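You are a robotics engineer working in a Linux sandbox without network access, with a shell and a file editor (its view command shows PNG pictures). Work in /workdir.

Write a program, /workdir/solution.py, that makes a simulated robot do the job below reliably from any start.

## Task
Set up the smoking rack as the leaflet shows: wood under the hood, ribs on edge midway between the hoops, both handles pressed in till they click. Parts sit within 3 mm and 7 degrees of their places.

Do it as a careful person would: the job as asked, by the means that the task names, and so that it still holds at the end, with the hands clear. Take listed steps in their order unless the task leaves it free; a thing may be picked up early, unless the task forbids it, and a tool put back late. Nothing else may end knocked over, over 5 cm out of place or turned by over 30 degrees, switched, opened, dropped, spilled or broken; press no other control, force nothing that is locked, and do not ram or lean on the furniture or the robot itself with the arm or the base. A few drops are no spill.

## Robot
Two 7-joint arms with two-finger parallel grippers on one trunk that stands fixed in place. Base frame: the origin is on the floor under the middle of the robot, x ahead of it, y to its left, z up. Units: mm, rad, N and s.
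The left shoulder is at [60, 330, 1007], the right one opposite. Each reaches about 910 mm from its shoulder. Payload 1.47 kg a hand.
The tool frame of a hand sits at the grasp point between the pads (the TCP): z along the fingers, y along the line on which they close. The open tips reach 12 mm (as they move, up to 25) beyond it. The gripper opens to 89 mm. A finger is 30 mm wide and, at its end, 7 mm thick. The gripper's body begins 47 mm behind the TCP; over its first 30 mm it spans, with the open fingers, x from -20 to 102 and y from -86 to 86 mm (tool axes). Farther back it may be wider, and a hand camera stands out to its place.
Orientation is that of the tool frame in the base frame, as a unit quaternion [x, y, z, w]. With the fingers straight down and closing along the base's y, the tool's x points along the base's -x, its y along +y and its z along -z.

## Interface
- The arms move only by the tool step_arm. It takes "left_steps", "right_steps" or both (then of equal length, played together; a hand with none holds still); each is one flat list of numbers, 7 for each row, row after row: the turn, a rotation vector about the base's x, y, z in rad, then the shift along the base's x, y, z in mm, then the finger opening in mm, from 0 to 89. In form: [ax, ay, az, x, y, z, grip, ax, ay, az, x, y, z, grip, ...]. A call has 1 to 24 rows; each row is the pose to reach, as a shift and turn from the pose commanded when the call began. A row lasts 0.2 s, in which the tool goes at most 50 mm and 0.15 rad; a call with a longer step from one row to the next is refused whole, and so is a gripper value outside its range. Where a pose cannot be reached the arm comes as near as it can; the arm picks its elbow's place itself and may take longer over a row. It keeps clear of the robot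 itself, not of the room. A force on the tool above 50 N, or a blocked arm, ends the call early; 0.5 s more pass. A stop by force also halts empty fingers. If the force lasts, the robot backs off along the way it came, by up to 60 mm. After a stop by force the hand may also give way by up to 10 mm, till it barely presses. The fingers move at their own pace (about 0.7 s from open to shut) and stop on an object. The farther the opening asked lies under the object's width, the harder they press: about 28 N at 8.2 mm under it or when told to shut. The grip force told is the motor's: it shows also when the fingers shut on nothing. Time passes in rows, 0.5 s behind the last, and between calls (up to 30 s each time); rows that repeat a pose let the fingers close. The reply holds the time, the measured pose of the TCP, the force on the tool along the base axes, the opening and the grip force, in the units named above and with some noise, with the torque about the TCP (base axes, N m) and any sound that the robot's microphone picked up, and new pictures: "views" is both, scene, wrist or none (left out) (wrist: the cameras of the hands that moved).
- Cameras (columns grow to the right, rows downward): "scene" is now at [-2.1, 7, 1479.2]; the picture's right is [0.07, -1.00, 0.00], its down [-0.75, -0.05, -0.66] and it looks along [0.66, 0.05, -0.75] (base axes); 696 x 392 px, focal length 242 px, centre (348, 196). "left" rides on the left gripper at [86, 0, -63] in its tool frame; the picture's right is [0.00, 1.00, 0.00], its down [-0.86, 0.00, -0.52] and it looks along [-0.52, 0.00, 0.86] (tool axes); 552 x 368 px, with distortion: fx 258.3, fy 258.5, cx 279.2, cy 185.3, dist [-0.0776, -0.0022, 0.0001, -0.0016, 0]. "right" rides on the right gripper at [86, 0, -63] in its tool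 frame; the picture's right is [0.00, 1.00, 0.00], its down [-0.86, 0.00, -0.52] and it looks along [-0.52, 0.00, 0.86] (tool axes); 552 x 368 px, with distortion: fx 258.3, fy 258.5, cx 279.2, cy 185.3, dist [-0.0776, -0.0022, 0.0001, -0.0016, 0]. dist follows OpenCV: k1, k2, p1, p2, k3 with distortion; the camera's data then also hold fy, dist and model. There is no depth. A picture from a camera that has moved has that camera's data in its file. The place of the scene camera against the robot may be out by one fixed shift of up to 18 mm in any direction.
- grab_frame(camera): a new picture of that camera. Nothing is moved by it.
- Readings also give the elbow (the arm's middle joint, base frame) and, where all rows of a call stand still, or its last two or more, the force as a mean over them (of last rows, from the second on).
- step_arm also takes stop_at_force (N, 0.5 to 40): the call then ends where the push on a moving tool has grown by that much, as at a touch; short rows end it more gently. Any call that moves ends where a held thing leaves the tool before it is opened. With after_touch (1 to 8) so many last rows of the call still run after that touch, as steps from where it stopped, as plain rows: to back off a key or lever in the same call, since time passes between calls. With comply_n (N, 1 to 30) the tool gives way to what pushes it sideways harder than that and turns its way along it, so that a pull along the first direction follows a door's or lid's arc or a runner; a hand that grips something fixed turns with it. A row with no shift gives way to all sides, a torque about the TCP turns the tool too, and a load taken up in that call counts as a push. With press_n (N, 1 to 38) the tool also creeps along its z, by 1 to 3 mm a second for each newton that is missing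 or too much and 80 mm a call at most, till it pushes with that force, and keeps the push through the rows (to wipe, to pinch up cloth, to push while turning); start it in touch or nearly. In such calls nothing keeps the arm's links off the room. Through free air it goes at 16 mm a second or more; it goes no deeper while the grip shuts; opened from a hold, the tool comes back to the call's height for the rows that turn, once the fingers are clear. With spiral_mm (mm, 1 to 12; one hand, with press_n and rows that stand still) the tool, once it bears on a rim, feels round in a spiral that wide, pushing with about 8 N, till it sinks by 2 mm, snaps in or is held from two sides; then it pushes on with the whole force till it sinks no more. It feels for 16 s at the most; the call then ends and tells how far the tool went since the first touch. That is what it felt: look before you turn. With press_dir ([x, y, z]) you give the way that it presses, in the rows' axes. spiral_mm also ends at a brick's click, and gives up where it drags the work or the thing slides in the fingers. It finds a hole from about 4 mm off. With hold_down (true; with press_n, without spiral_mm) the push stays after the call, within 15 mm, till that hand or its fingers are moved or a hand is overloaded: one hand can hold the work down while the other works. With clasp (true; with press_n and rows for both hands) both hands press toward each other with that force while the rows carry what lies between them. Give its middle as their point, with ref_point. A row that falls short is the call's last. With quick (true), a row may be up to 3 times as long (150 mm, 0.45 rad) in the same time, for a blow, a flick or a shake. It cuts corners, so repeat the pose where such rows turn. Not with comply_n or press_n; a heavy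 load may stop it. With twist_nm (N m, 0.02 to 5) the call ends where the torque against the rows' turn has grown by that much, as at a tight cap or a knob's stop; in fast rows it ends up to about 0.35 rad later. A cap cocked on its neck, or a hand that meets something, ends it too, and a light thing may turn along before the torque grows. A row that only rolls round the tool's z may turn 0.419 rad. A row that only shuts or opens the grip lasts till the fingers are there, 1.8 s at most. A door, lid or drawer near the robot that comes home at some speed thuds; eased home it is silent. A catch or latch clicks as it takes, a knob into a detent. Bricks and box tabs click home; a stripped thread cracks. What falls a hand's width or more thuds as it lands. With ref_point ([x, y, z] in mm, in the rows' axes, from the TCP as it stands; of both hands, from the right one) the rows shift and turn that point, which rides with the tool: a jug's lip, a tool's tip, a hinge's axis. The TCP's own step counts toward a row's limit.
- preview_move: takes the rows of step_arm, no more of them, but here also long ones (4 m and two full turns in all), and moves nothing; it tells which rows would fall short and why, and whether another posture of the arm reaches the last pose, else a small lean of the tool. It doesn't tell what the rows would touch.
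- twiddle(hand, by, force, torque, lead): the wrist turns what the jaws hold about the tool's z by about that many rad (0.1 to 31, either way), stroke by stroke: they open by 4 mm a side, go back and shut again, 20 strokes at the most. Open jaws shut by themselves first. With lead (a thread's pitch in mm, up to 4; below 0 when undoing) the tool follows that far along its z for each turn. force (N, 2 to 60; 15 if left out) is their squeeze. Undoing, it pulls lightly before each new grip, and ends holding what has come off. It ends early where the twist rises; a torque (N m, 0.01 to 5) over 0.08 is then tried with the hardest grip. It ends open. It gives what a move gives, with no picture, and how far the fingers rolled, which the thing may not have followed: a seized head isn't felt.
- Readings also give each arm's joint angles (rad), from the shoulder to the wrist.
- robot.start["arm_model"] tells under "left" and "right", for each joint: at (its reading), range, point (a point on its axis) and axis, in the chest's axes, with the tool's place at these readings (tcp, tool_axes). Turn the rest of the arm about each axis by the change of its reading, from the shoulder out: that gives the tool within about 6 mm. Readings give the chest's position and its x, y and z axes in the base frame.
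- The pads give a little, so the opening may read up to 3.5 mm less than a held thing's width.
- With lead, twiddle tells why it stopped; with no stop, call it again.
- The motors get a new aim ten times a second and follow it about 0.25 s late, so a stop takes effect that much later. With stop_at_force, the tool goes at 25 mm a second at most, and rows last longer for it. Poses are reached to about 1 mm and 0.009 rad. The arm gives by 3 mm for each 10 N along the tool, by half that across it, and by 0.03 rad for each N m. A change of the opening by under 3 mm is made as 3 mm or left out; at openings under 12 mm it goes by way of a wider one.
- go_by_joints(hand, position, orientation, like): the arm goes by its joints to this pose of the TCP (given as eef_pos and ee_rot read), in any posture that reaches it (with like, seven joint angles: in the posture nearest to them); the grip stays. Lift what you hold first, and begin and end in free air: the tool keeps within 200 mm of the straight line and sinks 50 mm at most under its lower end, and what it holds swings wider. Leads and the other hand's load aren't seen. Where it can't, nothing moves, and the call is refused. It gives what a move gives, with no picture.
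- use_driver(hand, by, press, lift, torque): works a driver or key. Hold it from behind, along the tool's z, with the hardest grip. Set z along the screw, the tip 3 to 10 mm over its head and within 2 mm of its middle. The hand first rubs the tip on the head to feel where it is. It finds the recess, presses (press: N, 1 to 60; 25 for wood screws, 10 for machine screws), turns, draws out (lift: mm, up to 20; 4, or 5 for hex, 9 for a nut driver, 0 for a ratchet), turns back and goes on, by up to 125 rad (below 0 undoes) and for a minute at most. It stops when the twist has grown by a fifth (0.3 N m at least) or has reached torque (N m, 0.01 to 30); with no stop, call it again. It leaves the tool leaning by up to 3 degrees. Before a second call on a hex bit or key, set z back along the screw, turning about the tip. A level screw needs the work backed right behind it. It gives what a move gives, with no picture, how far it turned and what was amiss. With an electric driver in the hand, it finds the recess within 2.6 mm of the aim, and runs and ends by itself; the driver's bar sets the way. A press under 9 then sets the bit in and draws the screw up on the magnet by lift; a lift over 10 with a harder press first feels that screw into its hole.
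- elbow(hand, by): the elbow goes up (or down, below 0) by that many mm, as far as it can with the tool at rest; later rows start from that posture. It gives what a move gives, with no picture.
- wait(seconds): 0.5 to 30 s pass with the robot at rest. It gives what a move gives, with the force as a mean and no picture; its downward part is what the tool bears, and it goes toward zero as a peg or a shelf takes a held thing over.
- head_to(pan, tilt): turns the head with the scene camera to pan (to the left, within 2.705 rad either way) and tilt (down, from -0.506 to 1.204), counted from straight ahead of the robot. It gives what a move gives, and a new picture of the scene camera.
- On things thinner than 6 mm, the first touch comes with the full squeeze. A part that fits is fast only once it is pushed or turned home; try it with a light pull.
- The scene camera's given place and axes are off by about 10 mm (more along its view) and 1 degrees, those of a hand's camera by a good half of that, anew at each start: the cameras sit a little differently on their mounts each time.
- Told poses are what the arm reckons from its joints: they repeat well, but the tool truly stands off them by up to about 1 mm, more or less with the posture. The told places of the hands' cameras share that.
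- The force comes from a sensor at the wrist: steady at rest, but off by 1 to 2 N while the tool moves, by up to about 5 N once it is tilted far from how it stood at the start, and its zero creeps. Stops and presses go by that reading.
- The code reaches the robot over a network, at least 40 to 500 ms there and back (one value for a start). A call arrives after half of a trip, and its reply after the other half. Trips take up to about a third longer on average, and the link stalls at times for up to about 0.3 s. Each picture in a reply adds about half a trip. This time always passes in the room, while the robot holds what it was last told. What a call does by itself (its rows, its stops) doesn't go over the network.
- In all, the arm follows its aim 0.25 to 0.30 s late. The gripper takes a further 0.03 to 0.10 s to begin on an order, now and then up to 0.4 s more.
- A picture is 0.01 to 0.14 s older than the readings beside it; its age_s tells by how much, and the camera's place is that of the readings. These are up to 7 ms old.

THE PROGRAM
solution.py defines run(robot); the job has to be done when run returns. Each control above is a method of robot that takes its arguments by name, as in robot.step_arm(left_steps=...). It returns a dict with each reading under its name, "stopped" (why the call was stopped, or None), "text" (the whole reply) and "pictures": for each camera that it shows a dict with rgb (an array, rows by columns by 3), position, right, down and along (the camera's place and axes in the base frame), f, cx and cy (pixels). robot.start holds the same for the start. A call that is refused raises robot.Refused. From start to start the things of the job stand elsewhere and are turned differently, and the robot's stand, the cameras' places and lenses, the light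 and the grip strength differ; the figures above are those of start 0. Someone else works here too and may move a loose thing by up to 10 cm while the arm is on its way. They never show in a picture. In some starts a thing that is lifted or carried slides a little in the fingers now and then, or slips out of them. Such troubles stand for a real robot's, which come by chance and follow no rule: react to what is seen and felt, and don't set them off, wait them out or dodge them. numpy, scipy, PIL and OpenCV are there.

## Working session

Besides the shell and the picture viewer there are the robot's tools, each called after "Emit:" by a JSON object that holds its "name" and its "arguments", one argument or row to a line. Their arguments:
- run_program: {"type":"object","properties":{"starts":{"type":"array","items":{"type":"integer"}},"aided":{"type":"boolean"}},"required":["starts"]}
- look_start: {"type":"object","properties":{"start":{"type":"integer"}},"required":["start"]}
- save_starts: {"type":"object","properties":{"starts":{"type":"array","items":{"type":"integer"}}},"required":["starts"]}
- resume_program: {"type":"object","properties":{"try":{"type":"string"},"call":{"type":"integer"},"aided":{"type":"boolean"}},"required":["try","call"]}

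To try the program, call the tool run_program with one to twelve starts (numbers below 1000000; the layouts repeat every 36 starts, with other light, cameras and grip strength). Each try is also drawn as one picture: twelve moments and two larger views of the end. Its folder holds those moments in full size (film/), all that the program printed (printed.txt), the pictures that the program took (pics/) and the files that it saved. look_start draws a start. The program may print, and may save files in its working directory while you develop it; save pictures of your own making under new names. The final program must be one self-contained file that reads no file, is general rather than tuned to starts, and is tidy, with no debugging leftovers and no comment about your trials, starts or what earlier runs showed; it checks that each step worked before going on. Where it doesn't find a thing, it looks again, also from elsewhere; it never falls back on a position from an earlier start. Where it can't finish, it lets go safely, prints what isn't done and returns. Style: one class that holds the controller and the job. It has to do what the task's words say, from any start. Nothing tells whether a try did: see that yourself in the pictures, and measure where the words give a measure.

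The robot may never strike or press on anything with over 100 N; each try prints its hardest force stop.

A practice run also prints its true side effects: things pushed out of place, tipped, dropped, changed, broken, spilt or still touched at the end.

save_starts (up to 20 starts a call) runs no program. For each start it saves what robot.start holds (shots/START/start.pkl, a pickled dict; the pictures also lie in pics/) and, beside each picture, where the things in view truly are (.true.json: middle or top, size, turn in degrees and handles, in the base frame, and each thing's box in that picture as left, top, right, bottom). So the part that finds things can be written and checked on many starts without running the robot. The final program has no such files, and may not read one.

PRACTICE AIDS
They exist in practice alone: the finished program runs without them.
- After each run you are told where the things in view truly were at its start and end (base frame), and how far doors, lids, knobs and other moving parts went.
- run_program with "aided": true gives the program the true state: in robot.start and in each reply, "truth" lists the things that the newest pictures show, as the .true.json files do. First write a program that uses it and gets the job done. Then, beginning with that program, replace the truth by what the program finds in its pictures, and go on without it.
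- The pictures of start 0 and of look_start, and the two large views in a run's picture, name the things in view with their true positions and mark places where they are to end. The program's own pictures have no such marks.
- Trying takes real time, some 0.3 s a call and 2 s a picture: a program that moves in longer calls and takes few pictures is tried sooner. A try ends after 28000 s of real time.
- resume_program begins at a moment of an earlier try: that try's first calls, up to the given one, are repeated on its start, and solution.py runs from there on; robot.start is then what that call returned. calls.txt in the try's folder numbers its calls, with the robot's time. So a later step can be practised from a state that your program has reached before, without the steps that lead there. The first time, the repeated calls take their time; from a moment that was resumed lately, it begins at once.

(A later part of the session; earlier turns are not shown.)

View /workdir/v/a.png

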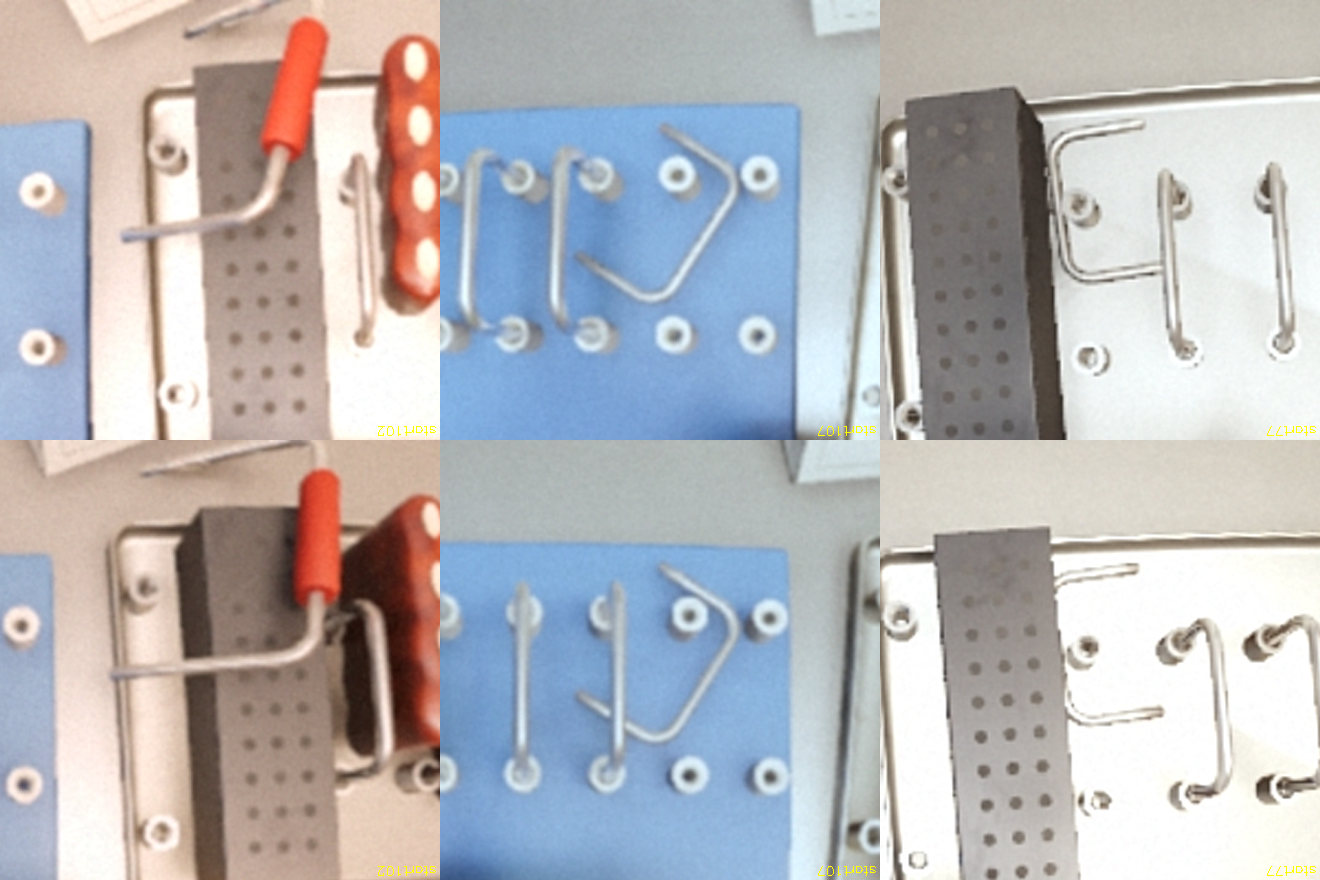

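```bash
cd /workdir && ls && cat mk.sh keep.sh && wc -l src/*.py && cat src/a_geom.py src/a_vision.py
```

```text
__pycache__
base.py
clean.py
crop.py
data
dv.py
dw.py
e1.py
e2.py
e3.py
e4.py
ed.py
ex1.py
ex2.py
ex3.py
ex4.py
ex5.py
ex6.py
geo.py
he.py
keep.sh
kin.py
layouts.pkl
lib.py
mk.sh
mont.py
mounts
o1
o2
pics
rep.py
runs
shots
show.py
solution.py
src
src_v1
start0
t1.py
t10.py
t11.py
t12.py
t13.py
t14.py
t15.py
t2.py
t3.py
t4.py
t5.py
t6.py
t7.py
t8.py
t9.py
v
vis.py
cd /workdir; cat src/a_geom.py src/a_vision.py src/a_edges.py src/b_motion.py src/c_plan.py src/d_see.py src/e_find.py src/f_track.py src/g_job.py > clean.py
if [ "$1" = final ]; then cp clean.py solution.py; else cat clean.py src/z_dev.py > solution.py; fi
python3 -m py_compile solution.py && wc -l solution.py
cd /workdir; for d in runs/*; do n=$(basename $d); if [ -d $d/pics ] && [ ! -d data/$n ]; then mkdir -p data/$n; cp $d/pics/*.png data/$n/; fi; done; du -sh data
   52 src/a_edges.py
  261 src/a_geom.py
  178 src/a_vision.py
  143 src/b_motion.py
   90 src/c_plan.py
  191 src/d_see.py
   96 src/e_find.py
  160 src/f_track.py
  181 src/g_job.py
   24 src/plan_test.py
  113 src/x_aided.py
   70 src/z_dev.py
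 1559 total
"""Sets up the smoking rack: wood, hood, hoops, ribs and handles, in the leaflet's order.

Lengths are in mm and angles in degrees. A pose is a 4 x 4 matrix. Every part has its origin
in its middle, x along its length, y across it and z up. The pan has its origin on the table,
x along its short side and y toward the wood cells, so that a seated part lies parallel to it.
"""
import itertools
from types import SimpleNamespace as Record

import cv2
import numpy as np
from scipy.optimize import least_squares
from scipy.spatial.transform import Rotation

TABLE = 740.0
UP = np.array([0.0, 0.0, 1.0])
SIDE = {"left": 1, "right": -1}
OTHER = {"left": "right", "right": "left"}
CAMERA = (86.0, 0.0, -63.0)

PAN_FLOOR, SOCKET_TOP, LADDER_TOP, LADDER_Y = 5.0, 19.0, 16.0, 103.0
HOOP_ROWS = (62.0, 18.0, -26.0, -70.0, -114.0)
GAP_ROWS = (40.0, -4.0, -48.0, -92.0)
HANDLE_ROWS = (146.0, -146.0)
HALF_SPAN = {"hoop": 35.0, "handle": 55.0}
SOCKETS = [(s * HALF_SPAN[kind], y) for kind, rows in (("hoop", HOOP_ROWS), ("handle", HANDLE_ROWS))
           for y in rows for s in (-1, 1)]
HOLDERS = [("hoop", y) for y in range(-115, 30, 36)] + [("handle", 71), ("handle", 115)]
BOARD_SOCKETS = [(s * HALF_SPAN[kind], y) for kind, y in HOLDERS for s in (-1, 1)]
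SHADES = np.array([0.0, 0.2, 0.45, 0.65, 0.8, 0.92, 1.0])
BONES = (-37.5, -12.5, 12.5, 37.5)

# size; solids as (middle, half size, rounding); places in the pan; spots in the pan where the
# part can wait for the other hand; how deep the pads may reach below its top; radius of the
# round bar that it is held by, if any; how high it hovers over its place; from how high it is
# let go; its play there; the push that overcomes a binding fit.
KINDS = {
    "chunk": Record(size=(29, 29, 29), solids=[((0, 0, 0), (14.5, 14.5, 14.5), 0)],
                    places=[(x, LADDER_Y) for x in (55.5, 18.5, -18.5, -55.5)],
                    waits=[(0, y) for y in GAP_ROWS], depths=(15, 12), bar=0,
                    hover=28, gap=0, play=2.0, push=0),
    "hood": Record(size=(159, 49, 37), solids=[((0, 0, 0), (79.5, 24.5, 18.5), 0)],
                   places=[(0, LADDER_Y)], waits=[(0, y) for y in HOOP_ROWS[1:4]],
                   depths=(21, 16), bar=0, hover=45, gap=0, play=1.2, push=0),
    "hoop": Record(size=(76, 6, 50),
                   solids=[((-35, 0, 0), (0, 0, 22), 3), ((35, 0, 0), (0, 0, 22), 3),
                           ((0, 0, 22), (35, 0, 0), 3)],
                   places=[(0, y) for y in HOOP_ROWS], waits=[(0, y) for y in HOOP_ROWS],
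                   depths=(19, 15, 11), bar=3, hover=36, gap=0, play=1.8, push=16, proud=3.5),
    "rib": Record(size=(100, 24, 58), solids=[((0, 0, 0), (46, 8, 25), 4)],
                  places=[(0, y) for y in GAP_ROWS], waits=[(0, y) for y in GAP_ROWS],
                  depths=(12,), bar=0, hover=65, gap=5, play=1.0, push=0),
    "handle": Record(size=(117, 16, 88),
                     solids=[((-55, 0, -2), (0, 0, 38), 3.5), ((55, 0, -2), (0, 0, 38), 3.5),
                             ((0, 0, 36), (55, 0, 0), 3.5), ((0, 0, 36), (26, 0, 0), 8)],
                     places=[(0, y) for y in HANDLE_ROWS], waits=[(0, y) for y in HANDLE_ROWS],
                     depths=(24,), bar=8, hover=36, gap=0, play=1.8, push=10, proud=6),
}
PROBES = np.array([(0, 0), (0, 1), (0, -1), (1, 0), (-1, 0), (0, 2), (0, -2),
                   (1, 1), (-1, -1), (1, -1), (-1, 1)])
COLOURED = ("chunk", "rib", "handle")
SURE = {"pan": 0.3, "board": 0.3, "chunk": 0.4, "hood": 0.4, "hoop": 0.35, "rib": 0.35,
        "handle": 0.35}
PAN_SOLIDS = ([((0, LADDER_Y, 8), (75.5, 20, 8), 0)]
              + [((s * 87, 0, 7), (1, 157, 5), 2) for s in (-1, 1)]
              + [((0, s * 157, 7), (87, 1, 5), 2) for s in (-1, 1)]
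              + [((x, y, 9), (4, 4, 7), 3) for x, y in SOCKETS])
BOARD_SOLIDS = [((x, y, 14), (4, 4, 7), 3) for x, y in BOARD_SOCKETS]


def pose(xyz=(0, 0, 0), yaw=0.0, pitch=0.0, roll=0.0):
    """A pose from a place and turns about z, y and x."""
    T = np.eye(4)
    T[:3, :3] = Rotation.from_euler("ZYX", [yaw, pitch, roll], degrees=True).as_matrix()
    T[:3, 3] = xyz
    return T


def nudge(x):
    """A pose from a shift and a rotation vector."""
    T = np.eye(4)
    T[:3, :3] = cv2.Rodrigues(np.radians(np.asarray(x[3:6], float)))[0]
    T[:3, 3] = x[:3]
    return T


def vector(T):
    """The shift and the rotation vector of a pose."""
    return np.r_[T[:3, 3], np.degrees(Rotation.from_matrix(T[:3, :3]).as_rotvec())]


def inverse(T):
    result = np.eye(4)
    result[:3, :3] = T[:3, :3].T
    result[:3, 3] = -T[:3, :3].T @ T[:3, 3]
    return result


def apply(T, points):
    return np.asarray(points, float) @ T[:3, :3].T + T[:3, 3]


def shifted(T, by):
    result = T.copy()
    result[:3, 3] += by
    return result


def heading(T):
    return np.degrees(np.arctan2(T[1, 0], T[0, 0]))


def tool_pose(xyz=(0, 0, 0), yaw=0.0, lean=0.0):
    """The hand with its camera toward yaw and its fingers leaning that way from straight down."""
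    return pose(xyz, yaw, -lean, 180)


def rest_pose(hand):
    return tool_pose((540, 430 * SIDE[hand], 980), lean=20)


def viewpoint(target, yaw, lean, height, under=20.0):
    """The tool pose at a height from which the camera sees a place this far under the fingers' line."""
    T = tool_pose(yaw=yaw, lean=lean)
    eye, sight = apply(T, CAMERA), tool_pose(yaw=yaw, lean=lean - under)[:3, 2]
    return shifted(T, target - eye + sight * (TABLE + height + eye[2] - target[2]) / sight[2])


def tool_angles(T):
    return Rotation.from_matrix(T[:3, :3] * (1, -1, -1)).as_euler("ZYX", degrees=True)


def between(start, goal, share):
    """A tool pose part way between two others; the camera turns by way of the front."""
    angles = (1 - share) * tool_angles(start) + share * tool_angles(goal)
    return pose((1 - share) * start[:3, 3] + share * goal[:3, 3], *(angles + (0, 0, 180)))


def symmetries(kind):
    """The turns that leave a part looking the same."""
    if kind != "chunk":
        return [pose(), pose(yaw=180)]
    tops = [pose(roll=r) for r in (0, 90, 180, 270)] + [pose(pitch=p) for p in (90, 270)]
    return [top @ pose(yaw=yaw) for top in tops for yaw in (0, 90, 180, 270)]


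def upright(kind, T):
    """The same pose of a part, told so that its z points most nearly up."""
    return max((T @ turn for turn in symmetries(kind)), key=lambda S: S[2, 2] + 0.01 * S[0, 0])


def difference(kind, T, other):
    """The shift and the least angle from one pose of a part to another."""
    off = inverse(T) @ other
    return off[:3, 3], min(np.linalg.norm(vector(off @ turn)[3:]) for turn in symmetries(kind))


def overlap(kind, T, other):
    """Whether two poses of a part are too close to belong to different parts."""
    reach = np.maximum(0.7 * np.array(KINDS[kind].size), 12)
    return (np.abs(apply(inverse(other), T[:3, 3])) < reach).all()


def tilt(T):
    return np.degrees(np.arccos(np.clip(T[2, 2], -1, 1)))


def stands_in(fixture, T):
    """Whether a part stands in the pan, or in the board's holders."""
    return (np.abs(apply(inverse(fixture), T[:3, 3])[:2]) < (80, 155)).all()


def on_table(T):
    return 400 < T[0, 3] < 980 and abs(T[1, 3]) < 750 and TABLE - 2 < T[2, 3] < TABLE + 110


def finger_length(opening):
    """How far the finger tips reach beyond the TCP."""
    return np.sqrt(55 ** 2 - (opening / 2 - 9) ** 2) - 30


def knuckle(opening):
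    """The outer line, as y and z in the tool frame, of the link that carries a finger."""
    return np.linspace((opening / 2 + 14, finger_length(opening) - 42),
                       (50 + 0.39 * opening, -33 - 0.37 * opening), 9)


def hand_points(opening):
    """Points on the hand's surface in the tool frame."""
    def grid(xs, ys, zs):
        return np.array(list(itertools.product(xs, ys, zs)), float)

    y, tip, flare = opening / 2, finger_length(opening), knuckle(opening)
    finger = np.vstack([grid((-12, -6, 0, 6, 12), (y, y + 3.5, y + 7), [tip]),
                        grid((-15, 15), (y, y + 7), tip - np.arange(3, 42, 6)),
                        grid((-9, 0, 9), [y + 13], tip - np.arange(8, 42, 6))])
    link = np.array([(x, *yz) for x in (-13, 0, 13) for yz in [*flare, flare[-1] - (0, 15)]])
    body = np.vstack([grid((-24, -12, 0, 12, 24), np.linspace(-52, 52, 14), [-47]),
                      grid((-30, 30), np.linspace(-52, 52, 8), (-65, -90, -120, -150)),
                      grid((-55, -40), np.linspace(-28, 28, 8), (-75, -95, -115)),
                      grid((40, 55, 70, 85, 102), np.linspace(-20, 20, 6), (-56, -80))])
    mirror = np.array([1, -1, 1])
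    return np.vstack([finger, finger * mirror, link, link * mirror, body])


def placed_solids(T, solids):
    """Rounded boxes in the base frame, as (base-to-box pose, half size, rounding)."""
    to_own = inverse(T)
    return [(shifted(to_own, np.negative(middle)), np.array(half, float), r)
            for middle, half, r in solids]


def clearance(points, solids):
    """The least distance of points from rounded boxes; below zero inside one."""
    least = np.inf
    middle = points.mean(0)
    spread = np.linalg.norm(points - middle, axis=1).max()
    for to_box, half, r in solids:
        if np.linalg.norm(apply(to_box, middle)) - np.linalg.norm(half) - r - spread < 10:
            d = np.abs(apply(to_box, points)) - half
            outside = np.linalg.norm(np.maximum(d, 0), axis=1)
            least = min(least, (outside + np.minimum(d.max(1), 0)).min() - r)
    return least


def stretch(hand, tool):
    """How far the wrist is from the shoulder at this tool pose; the arm is straight at 649."""
    along = tool[:3, 2]
    flange = tool[:3, 3] - 247 * along - (60, 330 * SIDE[hand], 1007)
    axial = flange @ along
    return np.hypot(axial, np.linalg.norm(flange - axial * along) - 76)


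def arm_tool(arm, joints):
    """The tool's pose in the chest's frame at these joint angles."""
    T = np.eye(4)
    for axis, point, angle in zip(arm["axis"], arm["point"], np.subtract(joints, arm["at"])):
        turn = nudge(np.r_[0, 0, 0, np.degrees(angle) * np.array(axis)])
        T = T @ shifted(turn, point - apply(turn, point))
    tool = pose(arm["tcp"])
    tool[:3, :3] = np.array(arm["tool_axes"]).T
    return T @ tool


def grasps(kind):
    """The ways to hold a part from above: the tool in the part's frame, and their costs."""
    spec, found = KINDS[kind], []
    rolls = (0, -12, 12, -24, 24, -36, 36) if spec.bar else (0,)
    offsets = (0, 5) if kind == "chunk" else (0, -14, 14)
    for lean, roll, depth, offset in itertools.product(
            (8, 18, 28, 38, 48), rolls, spec.depths, offsets):
        p = np.radians(lean)
        sag = 12 * np.sin(p) + 3 * (1 - np.cos(p))
        bar = pose((offset + lean / 5, 0, spec.size[2] / 2 - spec.bar), roll=roll)
        tip = bar @ tool_pose((0, 0, spec.bar - depth + sag), lean=lean)
        cost = (abs(lean - 18) / 12 + abs(roll) / 8 + 12 * abs(offset) / spec.size[0]
                + (spec.depths[0] - depth) / 3)
        found.append(Record(tool=tip @ pose((0, 0, -finger_length(spec.size[1]))),
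                            away=bar[:3, 2], cost=cost, lean=lean, roll=roll, depth=depth))
    return found


def unit(vectors):
    return vectors / (np.linalg.norm(vectors, axis=-1, keepdims=True) + 1e-9)


def best(fits):
    return max(fits, key=lambda fit: fit.score)


def line(start, end, step=4.0):
    """Points along a line, each followed by the line's direction."""
    way = np.subtract(end, start, dtype=float)
    count = max(1, round(np.linalg.norm(way) / step))
    shares = (np.arange(count)[:, None] + 0.5) / count
    return np.c_[start + way * shares, np.tile(unit(way), (count, 1))]


def ring(middle, radius, count, first=0.0, span=2 * np.pi, squash=1.0):
    """Points round a level circle or ellipse, each followed by its direction there."""
    angles = first + span * (np.arange(count) + 0.5) / count
    cos, sin, zero = np.cos(angles), np.sin(angles), np.zeros(count)
    return np.c_[middle + radius * np.c_[cos, squash * sin, zero],
                 unit(np.c_[-sin, squash * cos, zero])]


def edges(curves, eye, cue=0, radius=0.0):
    """Rows of point, normal and cue for curves seen from eye, or for both flanks of round bars.

    The normal stands across the curve and the line of sight. The cue is 1 where the thing's
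    own colour ends along the normal, -1 where it begins, and 0 for any kind of edge.
    """
    curve = np.vstack(curves)
    normals = unit(np.cross(curve[:, 3:], eye - curve[:, :3]))
    return np.vstack([np.c_[curve[:, :3] + radius * n, n, np.full(len(n), cue)]
                      for n in ([normals, -normals] if radius else [normals])])


def outline(corners, eye, cue, step=3.5):
    """The outline of the convex body with these corners."""
    look = unit(corners.mean(0) - eye)
    across = unit(np.cross(look, np.eye(3)[np.abs(look).argmin()]))
    rays = corners - eye
    flat = rays @ np.c_[across, np.cross(look, across)] / (rays @ look)[:, None] * (rays @ look).mean()
    order = cv2.convexHull(flat.astype(np.float32), returnPoints=False)[:, 0]
    order = np.r_[order, order[0]]
    lengths = np.r_[0, np.cumsum(np.linalg.norm(np.diff(flat[order], axis=0), axis=1))]
    at = np.interp(np.arange(step / 2, lengths[-1], step), lengths, np.arange(len(order)))
    first, ways = corners[order[at.astype(int)]], np.diff(corners[order], axis=0)[at.astype(int)]
    rows = edges([np.c_[first + ways * (at % 1)[:, None], ways]], eye, cue)
    rows[:, 3:6] *= np.sign(((rows[:, :3] - corners.mean(0)) * rows[:, 3:6]).sum(1))[:, None]
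    return rows


def creases(size, eye):
    """The edges of a box between two faces that are both in view."""
    half, curves = np.array(size) / 2, [np.zeros((0, 6))]
    for axis, s, t in itertools.product(range(3), (-1, 1), (-1, 1)):
        along, a, b = np.roll(np.eye(3), -axis, axis=0) * [[1], [s], [t]]
        middle = (a + b) * half
        if (unit(eye - middle) @ np.c_[a, b]).min() > 0.15:
            curves.append(line(middle - along * (half - 2), middle + along * (half - 2)))
    return edges(curves, eye)


def mirrored(points):
    """Points of one octant with their mirror images in the others."""
    return np.vstack([np.multiply(points, signs) for signs in itertools.product((-1, 1), repeat=3)])


def socket_edges(spots, eye, foot, top, radius, bore=None):
    """The rims, flanks and feet of upright sockets."""
    curves = []
    for x, y in spots:
        curves += [ring((x, y, top), r, n) for r, n in ((radius, 18), (bore, 8)) if r]
        toward = np.arctan2(eye[1] - y, eye[0] - x)
        if np.hypot(eye[0] - x, eye[1] - y) > 0.25 * eye[2]:
            curves.append(ring((x, y, foot), radius, 6, toward - 1.2, 2.4))
            for angle in (toward - 1.5, toward + 1.5):
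                spot = (x + radius * np.cos(angle), y + radius * np.sin(angle))
                curves.append(line((*spot, foot), (*spot, top - 4), 5))
    return edges(curves, eye)


def pan_edges(eye):
    curves = []
    for s in (-1, 1):
        curves += [line((s * 87.4, -140, 13), (s * 87.4, 140, 13), 7),
                   line((-70, s * 157.2, 13), (70, s * 157.2, 13), 7)]
        for wall in (-1.4, 1.4):
            y = LADDER_Y + s * 18.5 + wall
            curves.append(line((-72, y, LADDER_TOP), (72, y, LADDER_TOP), 6))
    for x, wall in itertools.product(np.arange(-74, 75, 37), (-1.4, 1.4)):
        curves.append(line((x + wall, LADDER_Y - 14, LADDER_TOP),
                           (x + wall, LADDER_Y + 14, LADDER_TOP), 5))
    return np.vstack([edges(curves, eye),
                      socket_edges(SOCKETS, eye, PAN_FLOOR, SOCKET_TOP, 7.4, 4.75)])


def pixels(view, points):
    """Where points in the camera's frame lie in its picture."""
    depth = np.maximum(points[..., 2], 1e-3)
    x, y = points[..., 0] / depth, points[..., 1] / depth
    k1, k2, p1, p2, k3 = view.dist
    r = np.minimum(x * x + y * y, 3.3)
    gain = 1 + r * (k1 + r * (k2 + r * k3))
    bent = np.stack([x * gain + 2 * p1 * x * y + p2 * (r + 2 * x * x),
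                     y * gain + p1 * (r + 2 * y * y) + 2 * p2 * x * y], -1)
    return (bent * view.focal + view.centre).astype(np.float32)


def sample(image, where):
    return cv2.remap(image, where, None, cv2.INTER_LINEAR)


def in_picture(view, where, border=4):
    return ((where > border) & (where < np.array(view.lab.shape[1::-1]) - 1 - border)).all(-1)


def hidden(points, eye, solids):
    """Which points lie behind or inside one of the boxes, seen from eye."""
    to_box = np.array([solid[0][:3] for solid in solids]).swapaxes(0, 1)
    size = np.array([half + r for _, half, r in solids]).T[..., None]
    origin = (to_box @ np.r_[eye, 1])[..., None]
    slowness = 1 / (to_box[..., :3] @ (points - eye).T + 1e-9)
    middle, half = -origin * slowness, size * np.abs(slowness)
    enter, leave = (middle - half).max(0), (middle + half).min(0)
    return ((enter < leave) & (enter < 0.995) & (leave > 0)).any(0)


def hand_solids(tool, opening):
    """The hand, as boxes that hide things from a camera."""
    y, tip = opening / 2, finger_length(opening)
    finger = [((0, y + 4, tip - 21), (15.5, 4, 22)), ((0, y + 11, tip - 28), (10, 3.5, 21))]
    finger += [((0, out - 9, back - 9), (14, 10, 10)) for out, back in knuckle(opening)[::2]]
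    boxes = [(np.multiply(middle, (1, s, 1)), half, 0) for middle, half in finger for s in (-1, 1)]
    return placed_solids(tool, boxes + [((0, 0, -115), (34, 54, 66), 0)])


def direction_field(image, faint):
    """Edge directions as double angles, of length one where an edge is well above faint."""
    gx, gy = (np.atleast_3d(cv2.Scharr(image, -1, *order)) / 32 for order in ((1, 0), (0, 1)))
    xx, yy, xy = (gx * gx).sum(2), (gy * gy).sum(2), (gx * gy).sum(2)
    return np.dstack([xx - yy, 2 * xy]) / (xx + yy + faint ** 2)[..., None]


def chroma(rgb):
    """Red over green and green over blue, as logarithms, which shadows hardly change."""
    return -np.diff(np.log(rgb + 0.05), axis=-1)


def double_angle(normals):
    x, y = unit(normals).T
    return np.c_[x * x - y * y, 2 * x * y]


def find_edges(view, colour, where, normals, cues, reach):
    """For each expected edge: how far along its normal the nearest real one is, and how clear."""
    steps = np.arange(-reach - 1, reach + 1.01, 0.5, dtype=np.float32)
    normals = normals.astype(np.float32)
    probes = where[:, None] + normals[:, None] * steps[:, None]
    aside = (normals[:, ::-1] * np.float32([-1, 1]))[:, None]

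    profile = sum(sample(view.lab, probes + k * aside) for k in (-1, 0, 1)) / 3
    strength = np.linalg.norm(profile[:, 2:] - profile[:, :-2], axis=2) / view.grain
    if cues.any():
        inward = 1.5 * normals[:, None] * cues[:, None, None].astype(np.float32)
        fall = sample(colour, probes[:, 1:-1] - inward) - sample(colour, probes[:, 1:-1] + inward)
        trust = np.where(cues[:, None] == 0, 1, np.clip((fall - 0.08) / 0.25, 0, 1))[:, 1:-1]
    else:
        trust = np.ones_like(strength[:, 1:-1])
    before, here, after = strength[:, :-2], strength[:, 1:-1], strength[:, 2:]
    merit = trust * ((here >= after) & (here > before)) * np.minimum(here, 4 + 0.2 * here)
    merit = merit * np.exp(-0.5 * (steps[2:-2] / (0.6 * reach)) ** 2)
    peak = (np.arange(len(where)), merit.argmax(1))
    a, b, c = before[peak], here[peak], after[peak]
    offset = steps[2:-2][peak[1]] + np.clip(0.25 * (a - c) / np.minimum(a - 2 * b + c, -1e-6), -0.25, 0.25)
    return offset, np.clip((b - 0.7) / 2.3, 0, 1) * (merit[peak] > 0) * trust[peak]
```

```bash
cd /workdir && cat src/a_edges.py src/b_motion.py
```

```text
def board_edges(eye):
    return socket_edges(BOARD_SOCKETS, eye, 10, 24, 7.4, 4.9)


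def chunk_edges(eye):
    corners = mirrored([np.roll((14.5, 13.5, 13.5), i) for i in range(3)])
    return np.vstack([outline(corners, eye, 1, 3), creases((28.4,) * 3, eye)])


def hood_edges(eye):
    rows = [outline(mirrored([(79.5, 24.5, 18.5)]), eye, 0, 4), creases((159, 49, 37), eye)]
    if eye[2] > 40:
        rows.append(edges([ring((x, y, 18.5), 2.75, 6, x) for x in range(-63, 64, 14)
                           for y in (-12, 0, 12)], eye))
    return np.vstack(rows)


def rib_edges(eye):
    corners = mirrored(np.vstack([ring((37.5, 0, z), r, 5, -0.2, 2.0, 0.92)[:, :3]
                                  for z, r in ((24, 12.3), (27, 11), (28.5, 9))]))
    rows = [outline(corners, eye, 1, 4)]
    if eye[2] > 50:
        bones = edges([ring((x, 0, 29), 7, 12, squash=0.55) for x in BONES], eye, -1)
        inward = np.repeat([(x, 0, 29) for x in BONES], 12, axis=0) - bones[:, :3]
        bones[:, 3:6] *= -np.sign((inward * bones[:, 3:6]).sum(1))[:, None]
        rows.append(bones)
    return np.vstack(rows)


def wire(half_span, foot, top, bend, gap):
    """The middle line of a wire arch, less a gap in the middle of its bar."""
    corner = ring((half_span - bend, top - bend, 0), bend, 5, 0, np.pi / 2)[:, [0, 2, 1, 3, 5, 4]]
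    half = np.vstack([line((half_span, 0, foot), (half_span, 0, top - bend), 3), corner,
                      line((gap, 0, top), (half_span - bend, 0, top), 3)])
    return [half, half * (-1, 1, 1, -1, 1, 1)]


def hoop_edges(eye):
    return edges(wire(35, -24, 22, 11, 0), eye, radius=2.9)


def handle_edges(eye):
    disc = ring((0, 0, 0), 1, 16)[:, [2, 0, 1]]
    sleeve = np.vstack([disc * r + (s * x, 0, 36) for x, r in ((27.5, 8), (29, 6.8)) for s in (-1, 1)])
    return np.vstack([outline(sleeve, eye, 1, 2), edges(wire(55, -43, 36, 12, 32), eye, radius=2.9)])


EDGES = {"pan": pan_edges, "board": board_edges, "chunk": chunk_edges, "hood": hood_edges,
         "hoop": hoop_edges, "rib": rib_edges, "handle": handle_edges}



class Setback(Exception):
    """A step didn't go as planned; the job goes on from a fresh look."""


class GiveUp(Exception):
    """The job can't be finished."""


class SmokingRack:
    """The robot's controller and its job."""

    def __init__(self, robot):
        self.robot = robot
        self.state = dict(robot.start)
        self.grip = {hand: 89.0 for hand in SIDE}
        self.mount = {hand: np.eye(4) for hand in SIDE}
        self.grey = {hand: np.zeros((len(SHADES), 2)) for hand in SIDE}
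        self.grasps = {kind: grasps(kind) for kind in KINDS}
        self.pan = self.board = None
        self.parts = [Record(kind=kind, pose=None, last=None, place=None, tries=0)
                      for kind, spec in KINDS.items() for _ in spec.places]
        self.sounds = []

    # ---- Moving ----

    def call(self, control, **arguments):
        """Uses one of the robot's controls and keeps the readings."""
        reply = getattr(self.robot, control)(**arguments)
        self.state.update(reply)
        if reply.get("heard"):
            self.sounds.append(str(reply["heard"]))
        return reply

    def tool(self, hand):
        T = np.eye(4)
        T[:3, :3] = Rotation.from_quat(self.state[hand + "_ee_rot"]).as_matrix()
        T[:3, 3] = self.state[hand + "_eef_pos"]
        return T

    def opening(self, hand):
        return self.state[hand + "_opening"]

    def force(self, hand):
        return np.array(self.state[hand + "_ft_force"], float)

    def rows(self, hand, steps, **options):
        """Plays rows of (turn, shift); returns why they were stopped, if they were."""
        flat = [float(v) for step in steps for v in (*step, self.grip[hand])]
        return self.call("step_arm", **{hand + "_steps": flat}, **options)["stopped"]

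    def shift(self, hand, by, step=10.0, hold=2, **options):
        """Moves the hand's aim in a straight line."""
        count = int(np.clip(np.ceil(np.linalg.norm(by) / step), 1, 21))
        shares = [*np.arange(1, count + 1) / count, *[1] * hold]
        return self.rows(hand, [(0, 0, 0, *np.multiply(by, s)) for s in shares], **options)

    def move(self, hand, goal, step=45.0, hold=0, **options):
        """Moves the tool straight to a pose; returns why it was stopped, if it was."""
        start = self.tool(hand)
        way = goal[:3, 3] - start[:3, 3]
        turn = np.abs(tool_angles(goal) - tool_angles(start)).sum()
        count = int(np.ceil(max(np.linalg.norm(way) / step, turn / 8, 1)))
        steps = [(*np.radians(vector(between(start, goal, share) @ inverse(start))[3:]),
                  *way * share) for share in np.arange(1, min(count, 20) + 1) / count]
        if count <= 20:
            return self.rows(hand, steps + steps[-1:] * hold, **options)
        stopped = self.rows(hand, steps, **options)
        if stopped or self.miss(hand, between(start, goal, 20 / count)) > 40:
            return stopped or "out of reach"
        return self.move(hand, goal, step, hold, **options)

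    def miss(self, hand, goal):
        """How far the tool is from a pose, with a degree counted as a millimetre."""
        return np.linalg.norm(vector(inverse(goal) @ self.tool(hand)))

    def settle(self, hand, goal, within=0.35):
        """Brings the tool exactly to a nearby pose in free air."""
        for _ in range(3):
            if self.miss(hand, goal) < within:
                return
            if self.move(hand, goal, step=20, hold=2):
                raise Setback("the hand met something")
        if self.miss(hand, goal) > 2:
            raise Setback("the hand can't reach its aim")

    def posture(self, hand, goal):
        """Joint angles for a tool pose, with the elbow up and the wrist untwisted."""
        arm = self.robot.start["arm_model"][hand]
        to_goal = inverse(shifted(goal, -np.array(self.state["chest position"])))
        offset = goal[:3, 3] - self.state["chest position"] - arm["point"][1]
        swing = np.arctan2(offset[1], offset[0]) * arm["axis"][0][2]
        low, high = np.array(arm["range"]).T
        return least_squares(
            lambda q: np.r_[vector(to_goal @ arm_tool(arm, q)) * (1, 1, 1, 4, 4, 4),
                            4 * q[2], 2 * q[4]],
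            [swing, 0.5, 0, 1.7, 0, 1.2, 0], bounds=(low, high), max_nfev=40).x

    def go(self, hand, goal):
        """Takes the arm by its joints to a sound posture for a tool pose."""
        try:
            return self.call("go_by_joints", hand=hand, position=goal[:3, 3].tolist(),
                             orientation=Rotation.from_matrix(goal[:3, :3]).as_quat().tolist(),
                             like=self.posture(hand, goal).tolist())["stopped"]
        except self.robot.Refused:
            return self.move(hand, goal)

    def swing(self, hand, goal):
        """Goes by the joints, in stages where the tool would sag on the way."""
        arm = self.robot.start["arm_model"][hand]
        way = np.linspace(self.state[hand + "_joint angles"], self.posture(hand, goal), 9)
        heights = [arm_tool(arm, joints)[2, 3] for joints in way]
        if min(heights) < min(heights[0], heights[-1]) - 10 and self.miss(hand, goal) > 120:
            return self.swing(hand, between(self.tool(hand), goal, 0.5)) or self.swing(hand, goal)
        return self.go(hand, goal)

    def travel(self, hand, goal, hang=25.0):
        """Takes the tool to a pose over all that is on the way; it carries hang mm below it."""
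        here, there = self.tool(hand), goal[:3, 3]
        track = np.linspace(here[:2, 3], there[:2], 12)
        tops = [part.pose[2, 3] + np.abs(part.pose[2, :3]) @ KINDS[part.kind].size / 2
                for part in self.parts if part.pose is not None
                and np.linalg.norm(track - part.pose[:2, 3], axis=1).min() < 200]
        level = max(tops + [TABLE + 45]) + 25 + hang
        rise, fall = max(0, level - here[2, 3]), max(0, level - there[2])
        if (rise and self.move(hand, shifted(here, rise * UP))
                or self.swing(hand, shifted(goal, fall * UP))
                or self.miss(hand, goal) > 2 and self.move(hand, goal, hold=1)):
            raise Setback("the arm was stopped on its way")

    def rest(self, hand):
        """Takes an empty hand out of the other's way."""
        if self.miss(hand, rest_pose(hand)) > 20:
            self.travel(hand, rest_pose(hand))

    def set_grip(self, hand, opening):
        self.grip[hand] = float(np.clip(opening, 0, 89))
        self.shift(hand, (0, 0, 0), hold=3)

    def press(self, hand, force):
        """Pushes straight down with this force, giving way sideways."""
        return self.rows(hand, [(0,) * 6] * 11, press_n=force, press_dir=[0, 0, -1], comply_n=2)
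```

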